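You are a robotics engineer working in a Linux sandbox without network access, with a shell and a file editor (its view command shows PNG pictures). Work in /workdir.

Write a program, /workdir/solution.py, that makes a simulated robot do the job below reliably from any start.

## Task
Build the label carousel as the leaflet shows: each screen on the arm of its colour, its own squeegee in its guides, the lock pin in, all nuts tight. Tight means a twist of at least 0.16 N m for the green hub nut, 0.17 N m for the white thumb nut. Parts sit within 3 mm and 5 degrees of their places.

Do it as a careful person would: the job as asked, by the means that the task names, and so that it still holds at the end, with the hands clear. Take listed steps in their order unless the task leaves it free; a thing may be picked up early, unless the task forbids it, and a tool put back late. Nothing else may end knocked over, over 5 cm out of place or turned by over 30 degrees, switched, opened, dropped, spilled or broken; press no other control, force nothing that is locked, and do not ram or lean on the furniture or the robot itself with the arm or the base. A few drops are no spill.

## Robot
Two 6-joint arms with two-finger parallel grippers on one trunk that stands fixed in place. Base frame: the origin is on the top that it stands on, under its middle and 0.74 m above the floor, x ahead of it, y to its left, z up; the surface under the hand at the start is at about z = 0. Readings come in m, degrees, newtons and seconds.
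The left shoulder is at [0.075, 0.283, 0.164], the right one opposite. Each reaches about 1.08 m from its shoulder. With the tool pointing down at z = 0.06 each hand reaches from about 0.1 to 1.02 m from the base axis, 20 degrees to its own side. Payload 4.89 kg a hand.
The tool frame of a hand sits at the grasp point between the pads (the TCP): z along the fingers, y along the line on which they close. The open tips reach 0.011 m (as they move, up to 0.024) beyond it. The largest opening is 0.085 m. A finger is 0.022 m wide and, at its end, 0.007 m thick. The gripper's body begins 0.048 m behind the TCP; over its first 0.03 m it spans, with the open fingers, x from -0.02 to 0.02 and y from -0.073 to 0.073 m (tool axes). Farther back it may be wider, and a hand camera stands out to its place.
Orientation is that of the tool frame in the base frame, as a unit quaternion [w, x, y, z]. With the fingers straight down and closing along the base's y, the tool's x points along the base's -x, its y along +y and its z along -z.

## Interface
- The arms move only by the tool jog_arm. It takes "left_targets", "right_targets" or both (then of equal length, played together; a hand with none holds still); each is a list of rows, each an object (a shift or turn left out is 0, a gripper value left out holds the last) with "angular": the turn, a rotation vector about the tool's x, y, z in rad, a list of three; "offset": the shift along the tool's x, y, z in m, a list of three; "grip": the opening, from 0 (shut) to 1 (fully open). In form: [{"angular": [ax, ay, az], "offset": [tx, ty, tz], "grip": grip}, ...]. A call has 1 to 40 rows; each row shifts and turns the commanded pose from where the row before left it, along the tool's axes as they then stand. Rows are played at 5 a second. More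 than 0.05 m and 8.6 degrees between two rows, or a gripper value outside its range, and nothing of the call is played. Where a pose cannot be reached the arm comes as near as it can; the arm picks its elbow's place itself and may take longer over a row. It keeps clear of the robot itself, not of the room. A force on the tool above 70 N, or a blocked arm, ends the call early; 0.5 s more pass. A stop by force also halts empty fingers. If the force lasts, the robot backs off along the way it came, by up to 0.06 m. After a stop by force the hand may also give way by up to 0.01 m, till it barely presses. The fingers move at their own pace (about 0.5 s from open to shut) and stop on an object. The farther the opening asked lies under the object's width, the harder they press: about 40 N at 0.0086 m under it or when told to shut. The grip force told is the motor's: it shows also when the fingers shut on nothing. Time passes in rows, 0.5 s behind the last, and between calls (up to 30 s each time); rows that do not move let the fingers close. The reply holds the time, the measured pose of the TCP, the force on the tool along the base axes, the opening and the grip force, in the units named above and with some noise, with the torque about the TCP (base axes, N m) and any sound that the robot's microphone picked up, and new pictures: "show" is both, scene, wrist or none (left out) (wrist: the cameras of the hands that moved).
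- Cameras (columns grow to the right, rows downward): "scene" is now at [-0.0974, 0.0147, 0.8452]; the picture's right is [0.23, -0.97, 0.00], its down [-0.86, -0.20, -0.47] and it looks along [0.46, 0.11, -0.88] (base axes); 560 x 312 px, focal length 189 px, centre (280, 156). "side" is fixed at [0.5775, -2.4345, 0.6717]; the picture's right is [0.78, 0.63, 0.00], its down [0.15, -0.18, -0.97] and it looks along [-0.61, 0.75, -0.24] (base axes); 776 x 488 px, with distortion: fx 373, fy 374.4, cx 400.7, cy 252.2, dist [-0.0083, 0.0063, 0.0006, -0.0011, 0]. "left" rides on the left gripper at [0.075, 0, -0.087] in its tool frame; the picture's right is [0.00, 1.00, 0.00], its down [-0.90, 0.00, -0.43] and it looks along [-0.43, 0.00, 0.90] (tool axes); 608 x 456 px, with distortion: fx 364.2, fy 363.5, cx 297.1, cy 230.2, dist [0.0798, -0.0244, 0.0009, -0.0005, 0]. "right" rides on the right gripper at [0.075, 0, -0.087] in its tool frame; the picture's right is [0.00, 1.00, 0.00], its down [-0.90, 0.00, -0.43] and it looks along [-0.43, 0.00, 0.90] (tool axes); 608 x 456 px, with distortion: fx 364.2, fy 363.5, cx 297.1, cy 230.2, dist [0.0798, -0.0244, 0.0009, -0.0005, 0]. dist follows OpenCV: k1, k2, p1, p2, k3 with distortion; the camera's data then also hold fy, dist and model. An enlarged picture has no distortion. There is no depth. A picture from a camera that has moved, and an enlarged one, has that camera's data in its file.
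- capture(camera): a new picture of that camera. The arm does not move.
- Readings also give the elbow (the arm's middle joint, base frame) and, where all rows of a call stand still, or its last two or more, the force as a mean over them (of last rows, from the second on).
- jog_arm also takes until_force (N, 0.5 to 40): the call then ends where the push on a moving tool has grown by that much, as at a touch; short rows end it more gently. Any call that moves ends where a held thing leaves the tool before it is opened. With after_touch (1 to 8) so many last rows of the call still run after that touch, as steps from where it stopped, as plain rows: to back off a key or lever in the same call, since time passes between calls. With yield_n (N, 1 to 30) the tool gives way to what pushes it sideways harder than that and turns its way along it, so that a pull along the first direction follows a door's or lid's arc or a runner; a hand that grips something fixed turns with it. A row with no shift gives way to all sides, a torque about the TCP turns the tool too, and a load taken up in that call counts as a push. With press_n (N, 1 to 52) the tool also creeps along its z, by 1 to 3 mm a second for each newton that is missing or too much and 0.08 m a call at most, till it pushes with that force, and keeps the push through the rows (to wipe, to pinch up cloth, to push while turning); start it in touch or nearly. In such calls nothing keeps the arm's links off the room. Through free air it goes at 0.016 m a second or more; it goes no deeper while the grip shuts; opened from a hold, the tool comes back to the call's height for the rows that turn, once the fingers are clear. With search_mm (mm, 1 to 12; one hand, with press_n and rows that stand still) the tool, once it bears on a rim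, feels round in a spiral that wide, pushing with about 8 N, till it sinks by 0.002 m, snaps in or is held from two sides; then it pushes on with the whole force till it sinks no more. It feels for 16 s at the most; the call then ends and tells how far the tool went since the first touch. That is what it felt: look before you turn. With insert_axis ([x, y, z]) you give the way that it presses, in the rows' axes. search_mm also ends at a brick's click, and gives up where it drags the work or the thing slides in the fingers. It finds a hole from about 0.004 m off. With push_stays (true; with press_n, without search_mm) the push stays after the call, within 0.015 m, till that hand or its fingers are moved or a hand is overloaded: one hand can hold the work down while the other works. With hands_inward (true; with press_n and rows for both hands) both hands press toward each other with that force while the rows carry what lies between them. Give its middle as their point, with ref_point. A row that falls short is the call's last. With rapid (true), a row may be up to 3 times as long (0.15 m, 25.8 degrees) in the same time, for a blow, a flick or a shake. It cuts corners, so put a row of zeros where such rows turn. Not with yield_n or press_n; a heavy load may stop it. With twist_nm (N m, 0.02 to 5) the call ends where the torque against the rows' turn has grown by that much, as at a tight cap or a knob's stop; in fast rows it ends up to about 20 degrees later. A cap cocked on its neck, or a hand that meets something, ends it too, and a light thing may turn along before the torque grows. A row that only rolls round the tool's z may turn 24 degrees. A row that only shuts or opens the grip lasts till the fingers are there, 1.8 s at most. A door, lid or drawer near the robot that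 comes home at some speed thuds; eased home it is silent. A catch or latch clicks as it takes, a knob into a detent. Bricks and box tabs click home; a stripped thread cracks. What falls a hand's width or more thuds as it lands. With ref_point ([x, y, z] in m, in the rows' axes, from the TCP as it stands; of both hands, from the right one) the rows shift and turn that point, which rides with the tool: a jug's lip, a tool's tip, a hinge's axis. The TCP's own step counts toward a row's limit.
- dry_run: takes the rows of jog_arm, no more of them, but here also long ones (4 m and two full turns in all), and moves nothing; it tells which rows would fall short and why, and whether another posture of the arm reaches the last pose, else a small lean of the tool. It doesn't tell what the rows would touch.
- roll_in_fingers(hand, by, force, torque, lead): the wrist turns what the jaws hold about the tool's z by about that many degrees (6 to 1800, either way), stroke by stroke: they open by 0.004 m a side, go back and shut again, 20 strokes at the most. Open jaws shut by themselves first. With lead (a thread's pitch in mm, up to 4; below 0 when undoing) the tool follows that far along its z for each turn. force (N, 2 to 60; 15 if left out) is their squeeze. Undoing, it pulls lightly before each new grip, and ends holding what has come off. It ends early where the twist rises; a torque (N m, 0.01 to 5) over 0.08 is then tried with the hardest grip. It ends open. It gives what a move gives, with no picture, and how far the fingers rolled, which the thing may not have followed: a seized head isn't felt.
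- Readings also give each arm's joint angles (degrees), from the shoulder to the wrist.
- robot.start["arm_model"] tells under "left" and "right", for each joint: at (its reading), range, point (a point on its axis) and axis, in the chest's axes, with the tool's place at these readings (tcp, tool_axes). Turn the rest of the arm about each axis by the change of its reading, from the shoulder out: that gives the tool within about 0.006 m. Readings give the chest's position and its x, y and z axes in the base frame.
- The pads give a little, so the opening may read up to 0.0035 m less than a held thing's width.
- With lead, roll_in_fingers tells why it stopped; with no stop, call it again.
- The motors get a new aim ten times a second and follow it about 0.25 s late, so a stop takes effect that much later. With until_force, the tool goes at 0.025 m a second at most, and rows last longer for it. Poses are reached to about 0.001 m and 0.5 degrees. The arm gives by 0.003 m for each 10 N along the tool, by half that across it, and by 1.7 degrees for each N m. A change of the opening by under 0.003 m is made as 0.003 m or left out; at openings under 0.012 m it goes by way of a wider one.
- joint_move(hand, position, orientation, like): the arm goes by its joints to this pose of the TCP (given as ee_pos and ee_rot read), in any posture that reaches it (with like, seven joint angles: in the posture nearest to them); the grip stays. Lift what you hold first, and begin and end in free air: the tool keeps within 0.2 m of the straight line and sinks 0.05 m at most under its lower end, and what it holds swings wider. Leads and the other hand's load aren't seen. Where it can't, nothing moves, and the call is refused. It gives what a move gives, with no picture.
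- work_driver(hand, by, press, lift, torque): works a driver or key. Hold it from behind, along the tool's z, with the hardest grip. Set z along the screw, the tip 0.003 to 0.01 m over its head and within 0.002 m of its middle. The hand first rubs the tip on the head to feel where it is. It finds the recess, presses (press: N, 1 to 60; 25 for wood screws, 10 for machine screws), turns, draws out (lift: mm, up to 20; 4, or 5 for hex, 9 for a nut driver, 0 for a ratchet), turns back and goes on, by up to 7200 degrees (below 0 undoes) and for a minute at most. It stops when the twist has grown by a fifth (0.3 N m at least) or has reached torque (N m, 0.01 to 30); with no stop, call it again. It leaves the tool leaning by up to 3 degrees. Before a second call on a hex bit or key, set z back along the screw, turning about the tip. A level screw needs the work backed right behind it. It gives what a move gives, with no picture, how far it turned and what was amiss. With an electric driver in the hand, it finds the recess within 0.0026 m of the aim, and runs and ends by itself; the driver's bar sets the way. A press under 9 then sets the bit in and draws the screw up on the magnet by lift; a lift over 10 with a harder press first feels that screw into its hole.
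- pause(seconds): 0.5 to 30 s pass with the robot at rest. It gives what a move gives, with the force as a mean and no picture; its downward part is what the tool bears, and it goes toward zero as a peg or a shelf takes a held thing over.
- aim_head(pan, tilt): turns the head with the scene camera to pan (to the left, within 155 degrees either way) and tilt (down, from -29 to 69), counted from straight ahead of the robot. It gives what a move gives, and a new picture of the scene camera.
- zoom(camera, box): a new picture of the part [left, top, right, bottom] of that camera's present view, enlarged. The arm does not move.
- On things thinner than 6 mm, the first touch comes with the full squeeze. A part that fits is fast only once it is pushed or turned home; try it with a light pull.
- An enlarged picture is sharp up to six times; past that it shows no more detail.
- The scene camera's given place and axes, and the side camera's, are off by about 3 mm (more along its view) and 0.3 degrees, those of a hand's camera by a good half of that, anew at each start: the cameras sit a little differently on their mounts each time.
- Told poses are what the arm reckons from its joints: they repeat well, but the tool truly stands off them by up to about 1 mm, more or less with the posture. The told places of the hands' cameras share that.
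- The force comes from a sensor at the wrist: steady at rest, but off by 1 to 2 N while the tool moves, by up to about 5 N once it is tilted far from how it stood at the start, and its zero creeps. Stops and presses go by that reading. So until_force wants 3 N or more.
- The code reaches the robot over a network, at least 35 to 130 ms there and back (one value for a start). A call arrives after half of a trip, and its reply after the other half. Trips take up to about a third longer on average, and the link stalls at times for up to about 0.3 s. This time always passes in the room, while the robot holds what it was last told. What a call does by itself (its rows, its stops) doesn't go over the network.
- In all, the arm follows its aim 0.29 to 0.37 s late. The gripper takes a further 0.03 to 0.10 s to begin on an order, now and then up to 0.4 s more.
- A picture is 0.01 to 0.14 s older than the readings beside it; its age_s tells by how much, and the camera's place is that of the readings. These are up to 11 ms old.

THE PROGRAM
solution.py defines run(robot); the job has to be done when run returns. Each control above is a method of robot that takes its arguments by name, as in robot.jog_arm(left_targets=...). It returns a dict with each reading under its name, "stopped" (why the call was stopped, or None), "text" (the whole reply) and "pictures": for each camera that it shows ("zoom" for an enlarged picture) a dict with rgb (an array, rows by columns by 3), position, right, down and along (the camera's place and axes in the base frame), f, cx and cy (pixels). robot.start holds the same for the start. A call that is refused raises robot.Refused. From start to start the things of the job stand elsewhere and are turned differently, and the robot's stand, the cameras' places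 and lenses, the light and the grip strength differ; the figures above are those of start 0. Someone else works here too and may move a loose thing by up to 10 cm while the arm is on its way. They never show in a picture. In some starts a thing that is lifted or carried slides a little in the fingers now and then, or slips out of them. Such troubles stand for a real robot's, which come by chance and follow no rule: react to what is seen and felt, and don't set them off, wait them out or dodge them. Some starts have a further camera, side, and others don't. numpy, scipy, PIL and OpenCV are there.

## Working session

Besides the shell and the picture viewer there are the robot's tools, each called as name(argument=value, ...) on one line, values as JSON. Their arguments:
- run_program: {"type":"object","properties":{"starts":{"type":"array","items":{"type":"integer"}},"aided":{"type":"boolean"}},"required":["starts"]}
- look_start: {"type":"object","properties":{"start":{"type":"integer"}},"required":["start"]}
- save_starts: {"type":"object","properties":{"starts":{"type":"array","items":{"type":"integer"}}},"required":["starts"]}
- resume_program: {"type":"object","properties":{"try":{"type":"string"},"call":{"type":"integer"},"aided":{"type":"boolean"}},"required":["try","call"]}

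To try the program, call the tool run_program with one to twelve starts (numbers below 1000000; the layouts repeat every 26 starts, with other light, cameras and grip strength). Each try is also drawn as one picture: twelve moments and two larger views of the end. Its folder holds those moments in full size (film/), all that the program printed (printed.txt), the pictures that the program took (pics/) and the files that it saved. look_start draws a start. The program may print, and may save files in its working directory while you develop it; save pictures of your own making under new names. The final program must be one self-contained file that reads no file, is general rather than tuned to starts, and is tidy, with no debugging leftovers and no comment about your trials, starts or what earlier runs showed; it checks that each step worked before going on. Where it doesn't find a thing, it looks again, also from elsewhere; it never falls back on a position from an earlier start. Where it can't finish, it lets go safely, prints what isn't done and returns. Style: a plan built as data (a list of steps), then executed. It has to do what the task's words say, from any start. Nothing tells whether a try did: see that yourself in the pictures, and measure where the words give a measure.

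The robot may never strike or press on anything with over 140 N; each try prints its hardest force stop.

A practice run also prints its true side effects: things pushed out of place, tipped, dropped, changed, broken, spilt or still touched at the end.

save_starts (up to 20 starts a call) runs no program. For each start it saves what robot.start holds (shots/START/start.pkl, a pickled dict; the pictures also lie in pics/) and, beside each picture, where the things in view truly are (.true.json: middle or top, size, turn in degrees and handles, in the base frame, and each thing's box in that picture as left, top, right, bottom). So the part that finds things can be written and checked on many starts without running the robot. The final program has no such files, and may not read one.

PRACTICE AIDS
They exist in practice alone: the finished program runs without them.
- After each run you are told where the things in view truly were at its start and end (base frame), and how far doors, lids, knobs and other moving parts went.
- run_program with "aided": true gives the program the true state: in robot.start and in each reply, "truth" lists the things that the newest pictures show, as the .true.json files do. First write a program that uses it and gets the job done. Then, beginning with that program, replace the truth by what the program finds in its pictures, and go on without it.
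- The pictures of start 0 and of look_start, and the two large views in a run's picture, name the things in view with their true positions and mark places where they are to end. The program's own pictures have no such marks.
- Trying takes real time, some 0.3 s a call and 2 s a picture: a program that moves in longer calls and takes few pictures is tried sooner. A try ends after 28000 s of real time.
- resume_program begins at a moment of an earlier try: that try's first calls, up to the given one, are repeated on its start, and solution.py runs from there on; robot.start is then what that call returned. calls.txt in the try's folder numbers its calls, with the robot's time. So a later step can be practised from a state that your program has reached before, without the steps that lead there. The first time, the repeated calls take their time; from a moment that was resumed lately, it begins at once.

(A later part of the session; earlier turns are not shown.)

View /tmp/m.png

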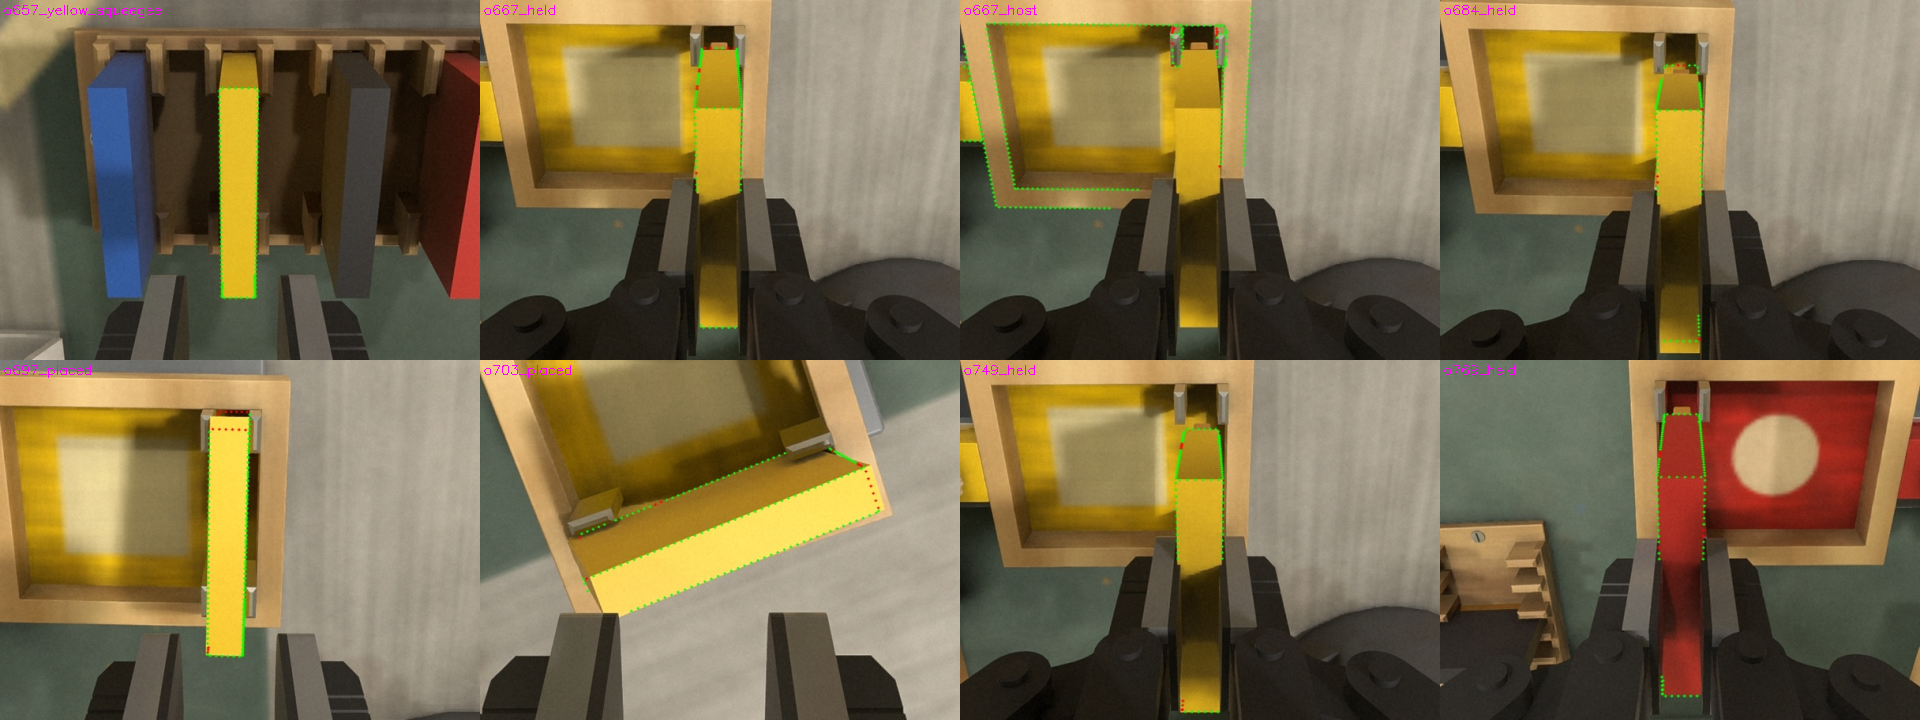

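```bash
cd /workdir; wc -l src/*; cat src/00_head.py src/20_arm.py
```

```text
   101 src/00_head.py
   144 src/10_shapes.py
   104 src/15_kit.py
   259 src/20_arm.py
   162 src/30_vision.py
    91 src/35_find.py
   140 src/40_hands.py
   303 src/50_scene.py
   134 src/60_ways.py
   133 src/65_carry.py
   402 src/70_job.py
    41 src/90_plan.py
  2014 total
"""Build the label carousel from its kit with two arms and their hand cameras.

Parts are described as a few boxes and cylinders.  The same description serves to
find them in pictures, to measure them by their edges, and to plan moves round them.
The job itself is the list PLAN near the end of the file.
"""
import itertools
import re
from collections import Counter, namedtuple
from copy import copy
from dataclasses import dataclass

import cv2
import numpy as np
from scipy import fft, ndimage
from scipy.spatial.transform import Rotation

MM = 1e-3
DEG = np.pi / 180
UP = np.array([0.0, 0.0, 1.0])


class Trouble(Exception):
    """A step did not go as it should; it may be tried again."""


# ---------------------------------------------------------------- poses (4 x 4 matrices)

def shift(x=0.0, y=0.0, z=0.0):
    pose = np.eye(4)
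    pose[:3, 3] = x, y, z
    return pose


def turn(axis, angle):
    """Rotation about the x, y or z axis."""
    i, j = {"x": (1, 2), "y": (2, 0), "z": (0, 1)}[axis]
    pose = np.eye(4)
    pose[i, i] = pose[j, j] = np.cos(angle)
    pose[j, i] = np.sin(angle)
    pose[i, j] = -pose[j, i]
    return pose


def flat(x, y, yaw=0.0, z=0.0):
    """Pose of something that stands level."""
    return shift(x, y, z) @ turn("z", yaw)


def twist(six):
    """Pose from a shift and a rotation vector."""
    pose = shift(*six[:3])
    pose[:3, :3] = Rotation.from_rotvec(six[3:]).as_matrix()
    return pose


def untwist(pose):
    return np.r_[pose[:3, 3], Rotation.from_matrix(pose[:3, :3]).as_rotvec()]


def inverse(pose):
    back = np.eye(4)
    back[:3, :3] = pose[:3, :3].T
    back[:3, 3] = -pose[:3, :3].T @ pose[:3, 3]
    return back


def apply(pose, points):
    return np.asarray(points) @ pose[:3, :3].T + pose[:3, 3]


def yaw_of(pose):
    return np.arctan2(pose[1, 0], pose[0, 0])


def lean_of(pose):
    """Angle between a pose's z axis and the vertical, upward."""
    return np.arccos(np.clip(pose[2, 2], -1, 1))


def wrap(angle):
    return (angle + np.pi) % (2 * np.pi) - np.pi


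def norm(vectors):
    return np.sqrt(np.einsum("...i,...i", vectors, vectors))


def unit(vectors):
    return vectors / np.maximum(norm(vectors), 1e-12)[..., None]


def raised(pose, height):
    return shift(z=height) @ pose


def apart(a, b):
    """Level distance between two poses."""
    return float(norm(a[:2, 3] - b[:2, 3]))


# ---------------------------------------------------------------- the arms' geometry

UPPER_ARM, FOREARM, SHOULDER_SIDE, WRIST_SIDE, WRIST_OUT, TOOL = 0.425, 0.392, 0.138, 0.134, 0.1, 0.242
FULL_OPENING = 0.085
# An arm is a row of capsules: three for the shoulder and upper arm, two for the elbow, three for the forearm and
# three for the wrist.  Each has a radius, and is covered by so many balls.  The hand comes after them.
LINK_RADII = np.array([72, 83, 50, 91, 65, 65, 42, 64, 42, 42, 42]) * MM
LINK_BALLS = [(link, t) for link, count in enumerate((4, 3, 12, 2, 3, 3, 11, 3, 6, 6, 7))
              for t in np.linspace(0, 1, count)]
ELBOW, FOREARMS, WRIST, HAND = 3, 5, 8, 11
FEET, FOOT_RADIUS = np.array([[0.06, -0.42], [0.06, 0.42]]), 0.094
ROBOT_FRAME = [
    *(Shape([disc(x, y, 76, 0, 246), disc(x, y, FOOT_RADIUS / MM, 24, 77)]) for x, y in FEET / MM),
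    Shape([disc(0, 0, 52, 0, 90), box(-120, 76, -29, 29, 78, 108)]),  # the trunk
    Shape([disc(-13 * k, 0, 28, 108 + 55 * k, 165 + 55 * k) for k in range(12)]  # the slanting mast with the head
          + [box(-190, -50, -70, 70, 770, 920)])]
PARKING = {"left": np.array([80, -3, 24, 21, 90, 0]) * DEG, "right": np.array([-20, -5, 80, 75, 90, -20]) * DEG}
POINTING_DOWN = turn("y", np.pi)
CAMERA = shift(0.075, 0, -0.087) @ turn("y", -25.5 * DEG) @ turn("z", np.pi / 2)  # in the tool's frame


def tip_reach(opening):
    """How far the finger tips reach beyond the TCP; they swing forward as they shut."""
    return np.sqrt(0.0575 ** 2 - (opening / 2 - 0.0055) ** 2) - 0.0333


def finger_shape(opening):
    """The fingers as they block the hand camera's view, in the tool's frame."""
    w, tip = opening / 2 / MM, tip_reach(opening) / MM
    return Shape([box(-x, x, side * (w + y0), side * (w + y1), tip - z0, tip - z1) for side in (-1, 1)
                  for x, y0, y1, z0, z1 in ((12.2, -1.2, 8.5, 39, -1.2), (9, 7, 15, 45, 5), (16, -1, 35, 60, 38))])


def hand_balls(opening):
    """Rows of centre, radius and wanted clearance that cover the hand, in the tool's frame."""
    opening = min(opening, FULL_OPENING)
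    w, tip = opening / 2 / MM, tip_reach(opening) / MM
    half = [(x, w + 3.5, tip - z, 3.7, 0.6) for x in (-7.5, -2.5, 2.5, 7.5) for z in (4, 9, 15, 21, 27, 33)]
    half += [(x, w + y, tip, 0, 0.6) for x in (-11, 0, 11) for y in (0, 7)]
    half += [(x, w + 10, tip - z, 3.8, 1) for x in (-4, 4) for z in range(10, 41, 6)]
    half += [(x, w + y, tip - 49, 9, 3) for x in (-6, 6) for y in (7, 16, 25)]
    half += [(x, w + 25 + t * (36 - w), tip - 49 - t * (tip + 30), 13, 4) for x in (-7, 7) for t in (0.3, 0.65, 1)]
    half += [(0, 20, -68, 22, 4), (0, 30, -88, 22, 4), (-43, 8, -91, 17, 4), (-43, 8, -110, 17, 4)]
    rows = half + [(x, -y, z, r, c) for x, y, z, r, c in half]
    rows += [(0, 0, -118, 42, 4), (0, 0, -145, 40, 4), (52, 0, -115, 10, 4), (82, 0, -99, 24, 4)]
    return np.array(rows) * MM


def load_balls(shape, pose):
    """The same for a thing that is held at the given pose in the tool's frame."""
    points = [rim(s, s.centre[2] + sign * s.half[2], 15 * MM)[0][::2 if s.round else 1]
              for s in shape.bodies if s.half.max() > 5 * MM for sign in (-1, 1)]
    points = apply(pose, np.vstack(points))
    points = points[::len(points) // 120 + 1]
    return np.c_[points, np.tile([0, -0.5 * MM], (len(points), 1))]


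def segment_distances(points, ends):
    """Distances (poses, segments, points) from points (poses, points, 3) to segments (poses, segments, 2, 3)."""
    start, way = ends[:, :, 0], ends[:, :, 1] - ends[:, :, 0]
    columns, length = points.transpose(0, 2, 1), norm(way)[..., None]
    along = (way @ columns - (way * start).sum(-1)[..., None]) / length
    squared = norm(points)[:, None] ** 2 - 2 * start @ columns + norm(start)[..., None] ** 2
    return np.sqrt(np.abs(squared - along ** 2 + (along - np.clip(along, 0, length)) ** 2))


class Chain:
    """Kinematics of one arm, elbow up and wrist outward.  The right arm mirrors the left."""

    def __init__(self, model, chest):
        foot = np.add(model["point"][0], chest)
        self.mirror = np.array([1.0, np.sign(foot[1]), 1.0])
        self.foot = foot * self.mirror
        self.low, self.high = np.delete(model["range"], 2, axis=0).T * DEG + [[4 * DEG], [-4 * DEG]]
        self.low[[2, 4]] = 14 * DEG, 20 * DEG  # keep away from the stretched elbow and wrist
        self.high[4] = 160 * DEG
        self.refused = []  # postures that the robot has said it cannot take

    @staticmethod
    def _plane(heading):
        c, s, zero = np.cos(heading), np.sin(heading), np.zeros_like(heading)
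        return np.stack([c, s, zero], -1), np.stack([-s, c, zero], -1)

    def forward(self, joints):
        """The capsules' end points (n, 11, 2, 3) and the tool's poses (n, 4, 4)."""
        q = np.atleast_2d(joints).T[..., None]
        out, side = self._plane(-q[0, :, 0])
        upper, fore, pitch = (np.sin(a) * out + np.cos(a) * UP for a in (q[1], q[1] + q[2], q[1] + q[2] - q[3]))
        ahead = np.cross(side, pitch)
        shoulder = self.foot - SHOULDER_SIDE * side
        elbow = shoulder + UPPER_ARM * upper
        bend = elbow + 0.131 * side
        wrist = bend + FOREARM * fore
        knuckle = wrist - 0.127 * side
        centre = knuckle + WRIST_OUT * ahead
        z = -np.sin(q[4]) * pitch - np.cos(q[4]) * side
        x = -np.cos(q[5]) * ahead + np.sin(q[5]) * np.cross(z, ahead)
        links = np.stack([self.foot - 0.04 * side, shoulder, shoulder - 0.005 * upper, shoulder + 0.045 * upper,
                          shoulder + 0.08 * upper, elbow - 0.08 * upper,
                          elbow - 0.034 * upper - 0.012 * side, elbow - 0.032 * upper - 0.012 * side,
                          elbow, bend - 0.008 * side, bend - 0.008 * side, bend - 0.008 * side + 0.065 * fore,
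                          bend + 0.08 * fore, wrist - 0.08 * fore, wrist - 0.065 * fore, wrist, wrist, knuckle,
                          knuckle - 0.02 * ahead, centre, centre - 0.02 * z, centre + 0.09 * z], 1)
        tools = np.tile(np.eye(4), (len(z), 1, 1))
        x, z = x * self.mirror, z * self.mirror
        tools[:, :3] = np.stack([x, np.cross(z, x), z, centre * self.mirror + TOOL * z], -1)
        return (links * self.mirror).reshape(len(z), -1, 2, 3), tools

    def solve(self, tools):
        """Joint angles (n, 6) for tool poses; not a number where there are none."""
        tools = np.reshape(tools, (-1, 4, 4))
        x, z = tools[:, :3, 0] * self.mirror, tools[:, :3, 2] * self.mirror
        centre = tools[:, :3, 3] * self.mirror - TOOL * z - self.foot
        with np.errstate(invalid="ignore"):
            heading = np.arctan2(centre[:, 1], centre[:, 0]) + np.arcsin(WRIST_SIDE / norm(centre[:, :2]))
            out, side = self._plane(heading)
            pitch = np.arctan2(-(z * out).sum(1), -z[:, 2])
            ahead = np.cos(pitch)[:, None] * out - np.sin(pitch)[:, None] * UP
            wrist = centre - WRIST_OUT * ahead
            r, h = (wrist * out).sum(1), wrist[:, 2]
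            elbow = np.arccos((r * r + h * h - UPPER_ARM ** 2 - FOREARM ** 2) / (2 * UPPER_ARM * FOREARM))
            lift = np.arctan2(r, h) - np.arctan2(FOREARM * np.sin(elbow), UPPER_ARM + FOREARM * np.cos(elbow))
            swing = np.arccos(-(z * side).sum(1))
        roll = np.arctan2((np.cross(ahead, x) * z).sum(1), -(ahead * x).sum(1))
        return np.c_[-wrap(heading), lift, elbow, lift + elbow - pitch, swing, roll]

    def margin(self, joints):
        """By what angle postures lie within the joints' ranges, with the wrist well ahead of the foot."""
        q = np.atleast_2d(joints)
        ahead = (UPPER_ARM * np.sin(q[:, 1]) + FOREARM * np.sin(q[:, 1] + q[:, 2])
                 + WRIST_OUT * np.cos(q[:, 1] + q[:, 2] - q[:, 3]))
        refused = [np.abs((q - posture) * [1, 1, 1, 0.6, 0.6, 0.2]).max(1) - 5 * DEG for posture in self.refused]
        return np.column_stack([q - self.low, self.high - q, (ahead - 0.06) / UPPER_ARM, *refused]).min(1)


# ---------------------------------------------------------------- clearance and paths

PLENTY = 0.04  # clearance beyond which nothing is measured
LINK_CLEARANCE = 8 * MM


class Space:
    """Where one arm can go, with a given hand, among (shape, pose) obstacles and the other arm."""

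    def __init__(self, chain, hand, obstacles, other_arm):
        self.chain, self.hand, self.other_arm = chain, hand, other_arm
        self.obstacles = [(shape, inverse(pose), apply(pose, shape.corners)) for shape, pose in obstacles]
        self.link, self.along = (np.array(column) for column in zip(*LINK_BALLS))
        self.radii = np.r_[LINK_RADII[self.link] + LINK_CLEARANCE, hand[:, 3] + hand[:, 4]]
        # The shoulder swings low over the bench, and cannot get past a tall thing there.
        self.swings = np.linspace(PARKING["left"][0], -np.pi, 66)
        shoulders = chain.forward(np.c_[self.swings, np.zeros((66, 5))])[0][:, 1, 0]
        gaps = [shape.distance(apply(back, shoulders)) for shape, back, corners in self.obstacles
                if 0.06 < corners[:, 2].max() < 0.15 and shape not in (*ROBOT_FRAME, CLUTTER)]
        gaps = np.min([*gaps, np.ones(66)], axis=0) - LINK_RADII[1] - LINK_CLEARANCE / 2
        self.passage = np.minimum.accumulate(gaps)

    def clearance(self, joints, berth=0.0):
        """Clearance to spare in each posture; the hand keeps a further berth from everything."""
        joints = np.atleast_2d(joints)
        passage = np.interp(-joints[:, 0], -self.swings, self.passage)
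        spare = np.nan_to_num(np.minimum(self.chain.margin(joints) * UPPER_ARM, passage), nan=-1.0)
        allowed = np.flatnonzero(spare > -PLENTY)
        for first in range(0, len(allowed), 100):
            batch = allowed[first:first + 100]
            spare[batch] = np.minimum(spare[batch], self._clearance(joints[batch], berth))
        return spare

    def _clearance(self, joints, berth):
        links, tools = self.chain.forward(joints)
        t = self.along[:, None]
        points = np.concatenate([links[:, self.link, 0] * (1 - t) + links[:, self.link, 1] * t,
                                 self.hand[:, :3] @ tools[:, :3, :3].transpose(0, 2, 1) + tools[:, None, :3, 3]], 1)
        link = np.r_[self.link, np.full(len(self.hand), HAND)]
        radii = self.radii + berth * (link == HAND)
        spare = np.full(points.shape[:2], PLENTY)
        centres = np.ascontiguousarray(np.moveaxis(points, 2, 0))
        low, high = centres - radii - PLENTY, centres + radii + PLENTY
        for shape, back, corners in self.obstacles:
            near = (link >= ELBOW) | (shape not in (*ROBOT_FRAME, CLUTTER))
            for axis in range(3):
                near = near & (low[axis] < corners[:, axis].max()) & (high[axis] > corners[:, axis].min())
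            if near.any():
                gaps = shape.distance(apply(back, points[near])) - np.broadcast_to(radii, near.shape)[near]
                spare[near] = np.minimum(spare[near], gaps)
        ends, thickness = self.other_arm
        for first, others, sizes in ((0, ends[None], thickness + 15 * MM),
                                     (WRIST + 1, links[:, :FOREARMS], LINK_RADII[:FOREARMS]),
                                     (HAND, links[:, FOREARMS:WRIST], LINK_RADII[FOREARMS:WRIST] - 4 * MM)):
            chosen = link >= first
            gaps = (segment_distances(points[:, chosen], others) - sizes[:, None]).min(1) - self.radii[chosen]
            spare[:, chosen] = np.minimum(spare[:, chosen], gaps - 6 * MM * (link[chosen] == HAND))
        return spare.min(1)

    def clear_lines(self, starts, ends, count, least=0.0):
        """Which straight moves of the tool keep more than the least clearance at so many points."""
        starts, ends = np.broadcast_arrays(np.reshape(starts, (-1, 4, 4)), np.reshape(ends, (-1, 4, 4)))
        first = self.chain.solve(starts)
        clear = self.clearance(first) > least
        for t in np.linspace(1, 0, count, endpoint=False):
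            if clear.any():
                joints = self.chain.solve(starts[clear] * (1 - t) + ends[clear] * t)
                clear[clear] = (np.abs(joints - first[clear]).max(1) < 70 * DEG) & (self.clearance(joints) > least)
        return clear

    def passable(self, a, b, berth):
        """Whether the joints can go straight from a to b."""
        count = int(np.abs((b - a) * [1, 1, 1, 0.6, 0.6, 0.3]).max() / (1.5 * DEG)) + 2
        between = np.linspace(a, b, count)
        return all((self.clearance(part, berth) > 0).all() for part in (between[2::5], between))

    def path(self, start, goal, berth=10 * MM):
        """Postures that lead from start to goal by straight moves of the joints, or None."""
        if self.passable(start, goal, berth):
            return [start, goal]
        random = np.random.default_rng(0)
        trees = [[(start, None)], [(goal, None)]]
        low = np.maximum(np.minimum(start, goal) - 50 * DEG, self.chain.low)
        high = np.minimum(np.maximum(start, goal) + 50 * DEG, self.chain.high)
        for attempt in range(400):
            here, there = trees[attempt % 2], trees[1 - attempt % 2]
            aim = random.uniform(low, high)
            if not self._grow(here, aim, berth, 1):
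                continue
            if self._grow(there, here[-1][0], berth, 20) and np.allclose(there[-1][0], here[-1][0]):
                return self._shorten(self._branch(trees[0])[::-1] + self._branch(trees[1])[1:], berth)
        return None

    def _grow(self, tree, aim, berth, strides):
        """Extend a search tree from its nearest node toward aim; tell whether it grew."""
        node, size = int(np.argmin([norm(q - aim) for q, _ in tree])), len(tree)
        for _ in range(strides):
            q = tree[node][0]
            further = q + (aim - q) * min(1.0, 30 * DEG / max(norm(aim - q), 1e-9))
            if not self.passable(q, further, berth):
                break
            tree.append((further, node))
            node = len(tree) - 1
            if np.allclose(further, aim):
                break
        return len(tree) > size

    @staticmethod
    def _branch(tree):
        postures, node = [], len(tree) - 1
        while node is not None:
            posture, node = tree[node]
            postures.append(posture)
        return postures

    def _shorten(self, postures, berth):
        kept, i = [postures[0]], 0
        while i < len(postures) - 1:
            i = next(j for j in range(len(postures) - 1, i, -1)
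                     if j == i + 1 or self.passable(postures[i], postures[j], berth))
            kept.append(postures[i])
        return kept
```

```bash
cd /workdir; cat src/70_job.py
```

```text
# ---------------------------------------------------------------- making way for the carousel

def level(pose):
    return flat(pose[0, 3], pose[1, 3], yaw_of(pose), pose[2, 3])


def slid(before, after):
    """The level motion from one pose to another."""
    return flat(*after[:2, 3], yaw_of(after)) @ inverse(flat(*before[:2, 3], yaw_of(before)))


def usual_grasp(grasp):
    return grasp.cost < SPARE


def upright_grasp(grasp):
    return usual_grasp(grasp) and grasp.tool[2, 2] < -0.999


def suiting(step):
    """The test for a grasp with which a step's part can be mounted."""
    return upright_grasp if step.thread else usual_grasp


class Site(Carrier):
    """Knows where the parts belong, and keeps the way there free."""

    def __init__(self, robot, plan):
        super().__init__(robot, Counter(step.part for step in plan if step.part))
        self.plan = [step for step in plan if step.host]
        self.first_site, self.next_site = None, None  # where the base was found, and where it is about to go

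    def part(self, name):
        return next(part for part in self.parts if part.name == name)

    def loose(self):
        return [part for part in self.parts if not part.step]

    def mounted(self):
        return [part for part in self.parts if part.step]

    def remaining(self):
        return [step for step in self.plan if not any(step is part.step for part in self.parts)]

    def target(self, step):
        """Where a step's part belongs, by what is known of the part that it goes on."""
        host = next((part for part in self.mounted() if part.name == step.host), self.part("base"))
        pose, seat = host.pose if self.next_site is None else self.next_site, inverse(host.step.seat) @ step.seat
        x, y, _ = apply(pose, seat[:3, 3] * [1, 1, 0.5])
        return flat(x, y, yaw_of(pose @ seat), step.seat[2, 3])

    def goals(self, step):
        """The poses in which a step's part may be let go."""
        return [raised(self.target(step), step.short) @ spin for spin in turns(KINDS[step.part].symmetry)]

    def ghosts(self):
        """The parts that are still to be mounted, where they will be."""
        if not self.mounted():
            return []
        base = [] if self.next_site is None else [(BASE.shape, self.next_site)]
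        return base + [(KINDS[step.part].shape, self.target(step)) for step in self.remaining()]

    # ---- moving loose parts out of the way

    def move_away(self, part):
        """Lay a loose part down where it is in nobody's way and can be taken for its own step."""
        step = next(step for step in self.remaining() if step.part == part.name)
        self.set_aside(part, self.goals(step), suiting(step), self.ghosts())

    def uncover(self, part):
        """Where a loose part cannot be taken for its neighbours, move one of those away."""
        if self.takings(part, self.things(part)):
            return
        others = [other for other in self.loose() if other is not part and other.rest.level < TALL]
        for other in sorted(others, key=lambda other: distances([(other.shape, other.pose)], part.middle))[:4]:
            if self.takings(part, self.things(part, other)) and self.takings(other, self.things(other)):
                return self.move_away(other)

    def make_room(self, step):
        """Move away the loose parts that could no longer be taken after a step."""
        ghost = [(KINDS[step.part].shape, self.target(step))]
        for part in self.loose():
            if part.name != step.part and part.rest.level < TALL and distances(ghost, part.middle) < 0.2:
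                staying = self.things(*self.loose())
                if not self.takings(part, staying + ghost) and self.takings(part, staying):
                    self.uncover(part)
                    self.move_away(part)

    # ---- where the base should stand

    def leeway(self, site):
        """How far the finished carousel keeps from what is fixed, with its base at a site."""
        parts = [(BASE.shape, site)] + [(KINDS[step.part].shape, site @ step.seat) for step in self.plan]
        points = np.vstack([load_balls(shape, pose)[:, :3] for shape, pose in parts if shape.radius > 0.035])
        return distances(self.surroundings() + self.fixtures(), points).min()

    def hardship(self, site):
        """How awkward the worst step is with the base at a site; infinite if the carousel cannot be built."""
        built, worst = self.fixtures() + [(BASE.shape, site)], 0.0 if self.leeway(site) > 4 * MM else np.inf
        for step in itertools.takewhile(lambda _: worst < np.inf, self.plan):
            kind, seat = KINDS[step.part], site @ step.seat
            options = list(filter(suiting(step), grasps(kind.shape, kind.rests[0])))
            ways = self.usable(options, [raised(seat, step.short) @ spin for spin in turns(kind.symmetry)], built)
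            worst = max(worst, min((way[0] for way in ways), default=np.inf))
            built.append((kind.shape, seat))
        return worst

    def better_site(self):
        """The best site for the base, of those that are as near as can be to where it was found."""
        middle = shift(*BASE.shape.middle)
        for distance, angle in ((0.043, 22), (0.08, 45), (0.13, 45)):
            sites = [self.first_site @ middle @ turn("z", bearing) @ shift(share * distance)
                     @ turn("z", swing * angle * DEG - bearing) @ inverse(middle)
                     for bearing in np.arange(16) * np.pi / 8 for share in (0.6, 1) for swing in np.linspace(-1, 1, 7)]
            roomy = sorted(sites, key=lambda site: 0.02 * abs(yaw_of(inverse(self.first_site) @ site))
                           - min(self.leeway(site), 0.035))[:10]
            hardships = [self.hardship(site) for site in roomy]
            if min(hardships) < np.inf:
                return roomy[int(np.argmin(hardships))]
        raise Trouble("there is no site with room for the carousel")

    def drag(self, base, site):
        """Slide the base over the bench by its block, after clearing its way."""
        self.next_site = site
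        track = [(base.shape, pose) for pose in line(base.pose, site, 10 * MM)]
        for part in self.loose():
            if distances(track, load_balls(part.shape, part.pose)[:, :3]).min() < 12 * MM:
                self.uncover(part)
                self.move_away(part)
        self.next_site = None
        way = self.direct(base, [site], usual_grasp)
        if way is None:
            raise Trouble("the base cannot be reached")
        self.seize(way)
        way.arm.feel(site @ inverse(way.arm.load_pose), 4 * MM, 40)
        self.let_go(way.arm)
        self.remeasure(way.arm, base)

    # ---- keeping track of the carousel

    def move_carousel(self, motion):
        for part in self.mounted():
            part.pose = motion @ part.pose

    def find_carousel(self):
        """Look from high above for the carousel, by its uppermost large part."""
        large = [part for part in self.mounted() if part.shape.radius > 0.07]
        key = max(large, key=lambda part: part.step.seat[2, 3])
        rest = Rest(shift(z=key.step.seat[2, 3]), key.step.seat[2, 3] + key.rest.level, 1, [])
        above = (aimed(key.middle, 0.45, heading * DEG, 20 * DEG) for heading in range(-135, 181, 45))
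        self.clutter = CLUTTER, shift(z=0.085)
        try:
            for view in self.overlook(above):
                for pose in candidates(view, key.shape, rest, key.middle[:2] - 0.15, key.middle[:2] + 0.15, 8):
                    found = fit([view], key.shape, pose, 3 * MM)
                    if convincing(view, key.shape, found):
                        return self.move_carousel(slid(key.pose, found.pose))
        finally:
            self.clutter = CLUTTER, np.eye(4)


# ---------------------------------------------------------------- putting parts on the carousel

HOVER = 12 * MM  # a part waits this far above the first thing that it can touch
SEATED = np.array([3 * MM, 3 * MM, 0.5 * MM, 0.8 * DEG, 0.8 * DEG, 4 * DEG])
PLACED = np.array([3 * MM, 3 * MM, 4 * MM, 2 * DEG, 2 * DEG, 5 * DEG])


class Job(Site):
    """The skills that the plan's steps name."""

    # ---- what all mounting has in common

    def astray(self, step):
        """The parts that an earlier try has left on a step's seat."""
        middle = apply(self.target(step), KINDS[step.part].shape.middle)
        return [part for part in self.at_hand(step) if norm(part.middle - middle) < 0.03]

    def fetch(self, step):
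        """Get a step's part into a hand, with a grasp that will also do for mounting it; tell which arm."""
        for arm in self.arms:
            if arm.load and arm.offers > 0:
                return arm
        self.empty_hands(self.ghosts())
        self.search(step)
        self.make_room(step)
        for _ in range(3):
            parts = self.astray(step) or self.at_hand(step)
            way = cheapest(filter(None, (self.direct(part, self.goals(step), suiting(step)) for part in parts)))
            if way:
                self.note("way", way)
                self.take(way)
                way.arm.offers = 2
                return way.arm
            part = max(parts, key=lambda part: bool(self.takings(part, self.things(part))))
            if part.rest.level > TALL:
                break
            self.uncover(part)
            self.move_away(part)
        raise Trouble(f"the {step.part} cannot be brought to its place")

    def measure_host(self, host, views, seat):
        found = best_fit(views, host.shape, host.pose, SEATED, shift(*seat), self.things(host))
        self.note("host", found, host, views)
        if found.score < (0.45 if host.name == "base" else 0.6):  # the base's grey edges are faint
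            self.find_carousel()
            raise Trouble(f"the {host.name} is not where it was")
        if host.name == "base":
            self.move_carousel(slid(host.pose, found.pose))
        elif host.name == "rotor":
            self.move_carousel(shift(*(found.pose - host.pose)[:2, 3]))
        host.pose = found.pose

    def line_up(self, arm, step):
        """Hover over the seat, measure the host and the load, and tell the tool's pose when the part is home."""
        part, host, goal = arm.load, self.part(step.host), self.place_for(arm, self.goals(step), self.things())
        arm.offers = 0 if goal is None else arm.offers - 1
        if goal is None:
            raise Trouble(f"the {part.name} cannot be mounted as it is held")
        spin = inverse(raised(self.target(step), step.short)) @ goal
        hover = raised(self.target(step) @ spin @ inverse(arm.load_pose), step.entry + HOVER)
        seat = apply(goal, part.shape.middle * [0.4, 1, 0])
        outlook, views = self.outlook(arm, hover, host, seat), []
        self.travel(arm, outlook)
        self.check_hold(arm)
        if apart(outlook, hover) > MM:
            views.append(arm.look(around(seat, 0.06)))
            views[0].blockers.append((part.shape, arm.pose @ arm.load_pose))
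            arm.glide(hover)
            self.check_hold(arm)
        views.append(arm.look(np.vstack([around(seat, 0.03), apply(arm.pose @ arm.load_pose, part.shape.corners)])))
        if not self.measure_load(arm, views[-1]):
            arm.offers = 0
            raise Trouble(f"the {part.name} has slid too far in the fingers")
        self.measure_host(host, views, seat)
        home = self.target(step) @ spin @ inverse(arm.load_pose)
        arm.settle(raised(home, step.entry + 3 * MM))
        return home

    def lower(self, arm, home, aim, enough):
        """Lower the load toward a height over home; where it catches higher than enough, let it find its way."""
        for coaxing in ({"yield_n": 2}, {"search_mm": 3}, {"yield_n": 2}, None):
            arm.feel(raised(arm.pose, home[2, 3] + aim - arm.pose[2, 3]), 3 * MM, 5)
            self.note("lower", arm, home)
            self.check_hold(arm)
            if arm.pose[2, 3] - home[2, 3] < enough:
                return
            if coaxing:
                arm.press(8, 3, **coaxing)
        arm.glide(raised(arm.pose, ABOVE), 10 * MM)
        raise Trouble(f"the {arm.load.name} does not go down")

    def push_home(self, part, step):
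        """Press a part into its seat with the tips of the shut fingers; tell which arm did it."""
        tips = Grasp(shift(z=part.shape.high[2] + tip_reach(0)) @ POINTING_DOWN, 0)
        seated = raised(level(part.pose), step.seat[2, 3] - part.pose[2, 3])
        choices = self.usable([tips], [seated @ spin for spin in turns(0)], self.things(part))
        if not choices:
            raise Trouble(f"the {part.name} cannot be reached")
        _, arm, _, pose = min(choices, key=lambda choice: choice[0] + 0.5 * self.parked(choice[1]))
        tool = pose @ tips.tool
        self.spread(arm, 0)
        self.travel(arm, raised(tool, 18 * MM))
        arm.feel(tool, 3 * MM, 5)
        for force in (15, 30, 40, 50):
            arm.press(force, 6)
            self.note("lower", arm, tool)
            if arm.pose[2, 3] - tool[2, 3] < 0.6 * MM and force > 15:
                break
        arm.glide(raised(tool, ABOVE))
        arm.grip(40 * MM)
        return arm

    def run_down(self, arm, seat, pitch):
        """Turn the held nut nearly down its stud, in long strokes of the wrist; the fingers end open round it."""
        rolls, width, nut = np.arange(-165, 166, 10) * DEG, arm.grasp.width, arm.pose @ arm.load_pose
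        postures = np.c_[np.tile(arm.joints[:5], (len(rolls), 1)), rolls]
        askew = untwist(arm.load_pose @ arm.grasp.tool)
        arm.load, askew = None, norm(askew[:2]) > 1.5 * MM or norm(askew[3:5]) > 2.5 * DEG
        blocked = self.space(arm, [], width + 2 * GAP).clearance(postures) <= 0
        first = max(rolls[blocked & (rolls < arm.joints[5])] + 10 * DEG, default=rolls[0])
        last = min(rolls[blocked & (rolls > arm.joints[5])] - 10 * DEG, default=rolls[-1])
        travel = nut[2, 3] - seat[2, 3] - 0.9 * MM
        while True:
            angle = 0 if askew else np.clip(last - arm.joints[5], 0, travel / pitch * 2 * np.pi)
            stopped = arm.spin(angle, pitch, twist_nm=0.12)
            self.note("spin", angle / DEG, stopped, arm.moment, arm.force)
            travel, askew = travel - pitch * angle / (2 * np.pi), False
            arm.grip(width + 2 * GAP)
            done = stopped or travel < 0.1 * pitch
            over = flat(*seat[:2, 3], 0, seat[2, 3] + travel + 0.9 * MM + arm.grasp.tool[2, 3])
            if lean_of(arm.pose @ POINTING_DOWN) > DEG:
                arm.glide(over @ turn("z", yaw_of(arm.pose) + np.pi) @ POINTING_DOWN, 5 * MM)
            arm.spin(((first + last) / 2 if done else first) - arm.joints[5])
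            arm.glide(over @ turn("z", yaw_of(arm.pose) + np.pi) @ POINTING_DOWN)
            if done:
                return
            arm.grip(width - 6 * MM)

    def tighten(self, arm, pitch, torque):
        """Roll the nut between the open fingers until it resists with the torque; tell whether it did."""
        return any("torque asked" in (arm.roll(720, lead=pitch / MM, torque=torque)["stopped"] or "") for _ in range(3))

    def confirm(self, arm, part, step):
        """Look at a part that has been let go, and count it as mounted if it is in its place."""
        target, others, body, seen = self.target(step), self.things(part), part.shape.solids[0].centre, False
        part.pose = supposed = raised(part.pose, target[2, 3] - part.pose[2, 3])
        elsewhere = (aimed(part.middle, 0.25, yaw_of(arm.pose) + k * 70 * DEG, 12 * DEG) for k in range(5))
        for view in itertools.chain([arm.look(part.outline)], itertools.islice(self.overlook(elsewhere, part.outline), 2)):
            found = best_fit([view], part.shape, supposed, PLACED, others=others)
            self.note("placed", found, part, view, target)
            if found.score > 0.6 and found.count > 20:
                seen, part.pose, off = True, found.pose, apply(found.pose, body) - apply(target, body)
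                if norm(off[:2]) < 4.5 * MM and abs(off[2]) < 3 * MM and lean_of(found.pose) < 6.5 * DEG:
                    part.pose, part.step = raised(found.pose, -off[2]), step
                    return
        if not seen:
            self.forget(part, "is not on the carousel")
        raise Trouble(f"the {part.name} does not sit in its place")

    # ---- the skills

    def get_ready(self, step):
        """Find the way about the room, and check both cameras."""
        if self.room is None:
            self.find_room()
        for arm in self.arms:
            if arm.mount is None:
                self.calibrate(arm)
        self.find_leaflet()

    def set_up(self, step):
        """Leave the base where it stands or, if the carousel cannot be built there, slide it a little."""
        self.next_site = None
        self.empty_hands(self.ghosts())
        self.search(step)
        base = self.part("base")
        base.step = step
        if self.first_site is None:
            self.first_site = level(base.pose)
        if self.hardship(level(base.pose)) == np.inf:
            self.drag(base, self.better_site())
            if self.hardship(level(base.pose)) == np.inf:
                raise Trouble("there is not yet room round the base")

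    def slide_on(self, step):
        arm = self.fetch(step)
        part, home = arm.load, self.line_up(arm, step)
        self.lower(arm, home, step.short or -2 * MM, step.short + 1.8 * MM)
        self.let_go(arm)
        self.confirm(arm, part, step)

    def lock(self, step):
        """Put the pin through the rotor, draw the rotor round by it until it is over the tube, and press it in."""
        if not self.astray(step):
            arm, rotor, base = self.fetch(step), self.part("rotor"), self.part("base")
            pin, home = arm.load, self.line_up(arm, step)
            self.lower(arm, home, 12 * MM, 14 * MM)
            swing = level(rotor.pose) @ turn("z", yaw_of(base.pose) - yaw_of(rotor.pose)) @ inverse(level(rotor.pose))
            arm.glide(shift(*(swing @ home - home)[:3, 3]) @ arm.pose, MM)
            rotor.pose = swing @ rotor.pose
            self.lower(arm, home, step.short, 8.3 * MM)
            self.let_go(arm)
            pin.pose = raised(self.target(step), step.short)
        pin = self.astray(step)[0]
        self.confirm(self.push_home(pin, step), pin, step)

    def screw_on(self, step):
        """Start a nut on its stud, run it down and tighten it."""
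        arm, (pitch, torque) = self.fetch(step), step.thread
        nut, home = arm.load, self.line_up(arm, step)
        self.lower(arm, home, step.entry - 7 * MM, step.entry - 2 * MM)
        nut.pose = seat = self.target(step)
        self.run_down(arm, seat, pitch)
        tight = self.tighten(arm, pitch, torque)
        arm.glide(raised(arm.pose, ABOVE), 20 * MM)
        if not tight:
            raise Trouble(f"the {nut.name} does not become tight")
        self.confirm(arm, nut, step)
        host = self.part(step.host)
        host.pose = seat @ inverse(step.seat) @ host.step.seat  # the nut has drawn it level

    def withdraw(self, step):
        """Leave nothing in the hands, and take both arms away."""
        self.empty_hands([])
        for arm in sorted(self.arms, key=self.parked):
            self.park(arm)

    def attempt(self, step):
        """Carry out a step, and try it again where it goes wrong; tell whether it is done."""
        for _ in range(TRIES):
            try:
                step.skill(self, step)
                return True
            except (Trouble, self.arms[0].robot.Refused) as trouble:
                print(f"{describe(step)}: {trouble}")
        return False

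    def note(self, *a):
        pass
```

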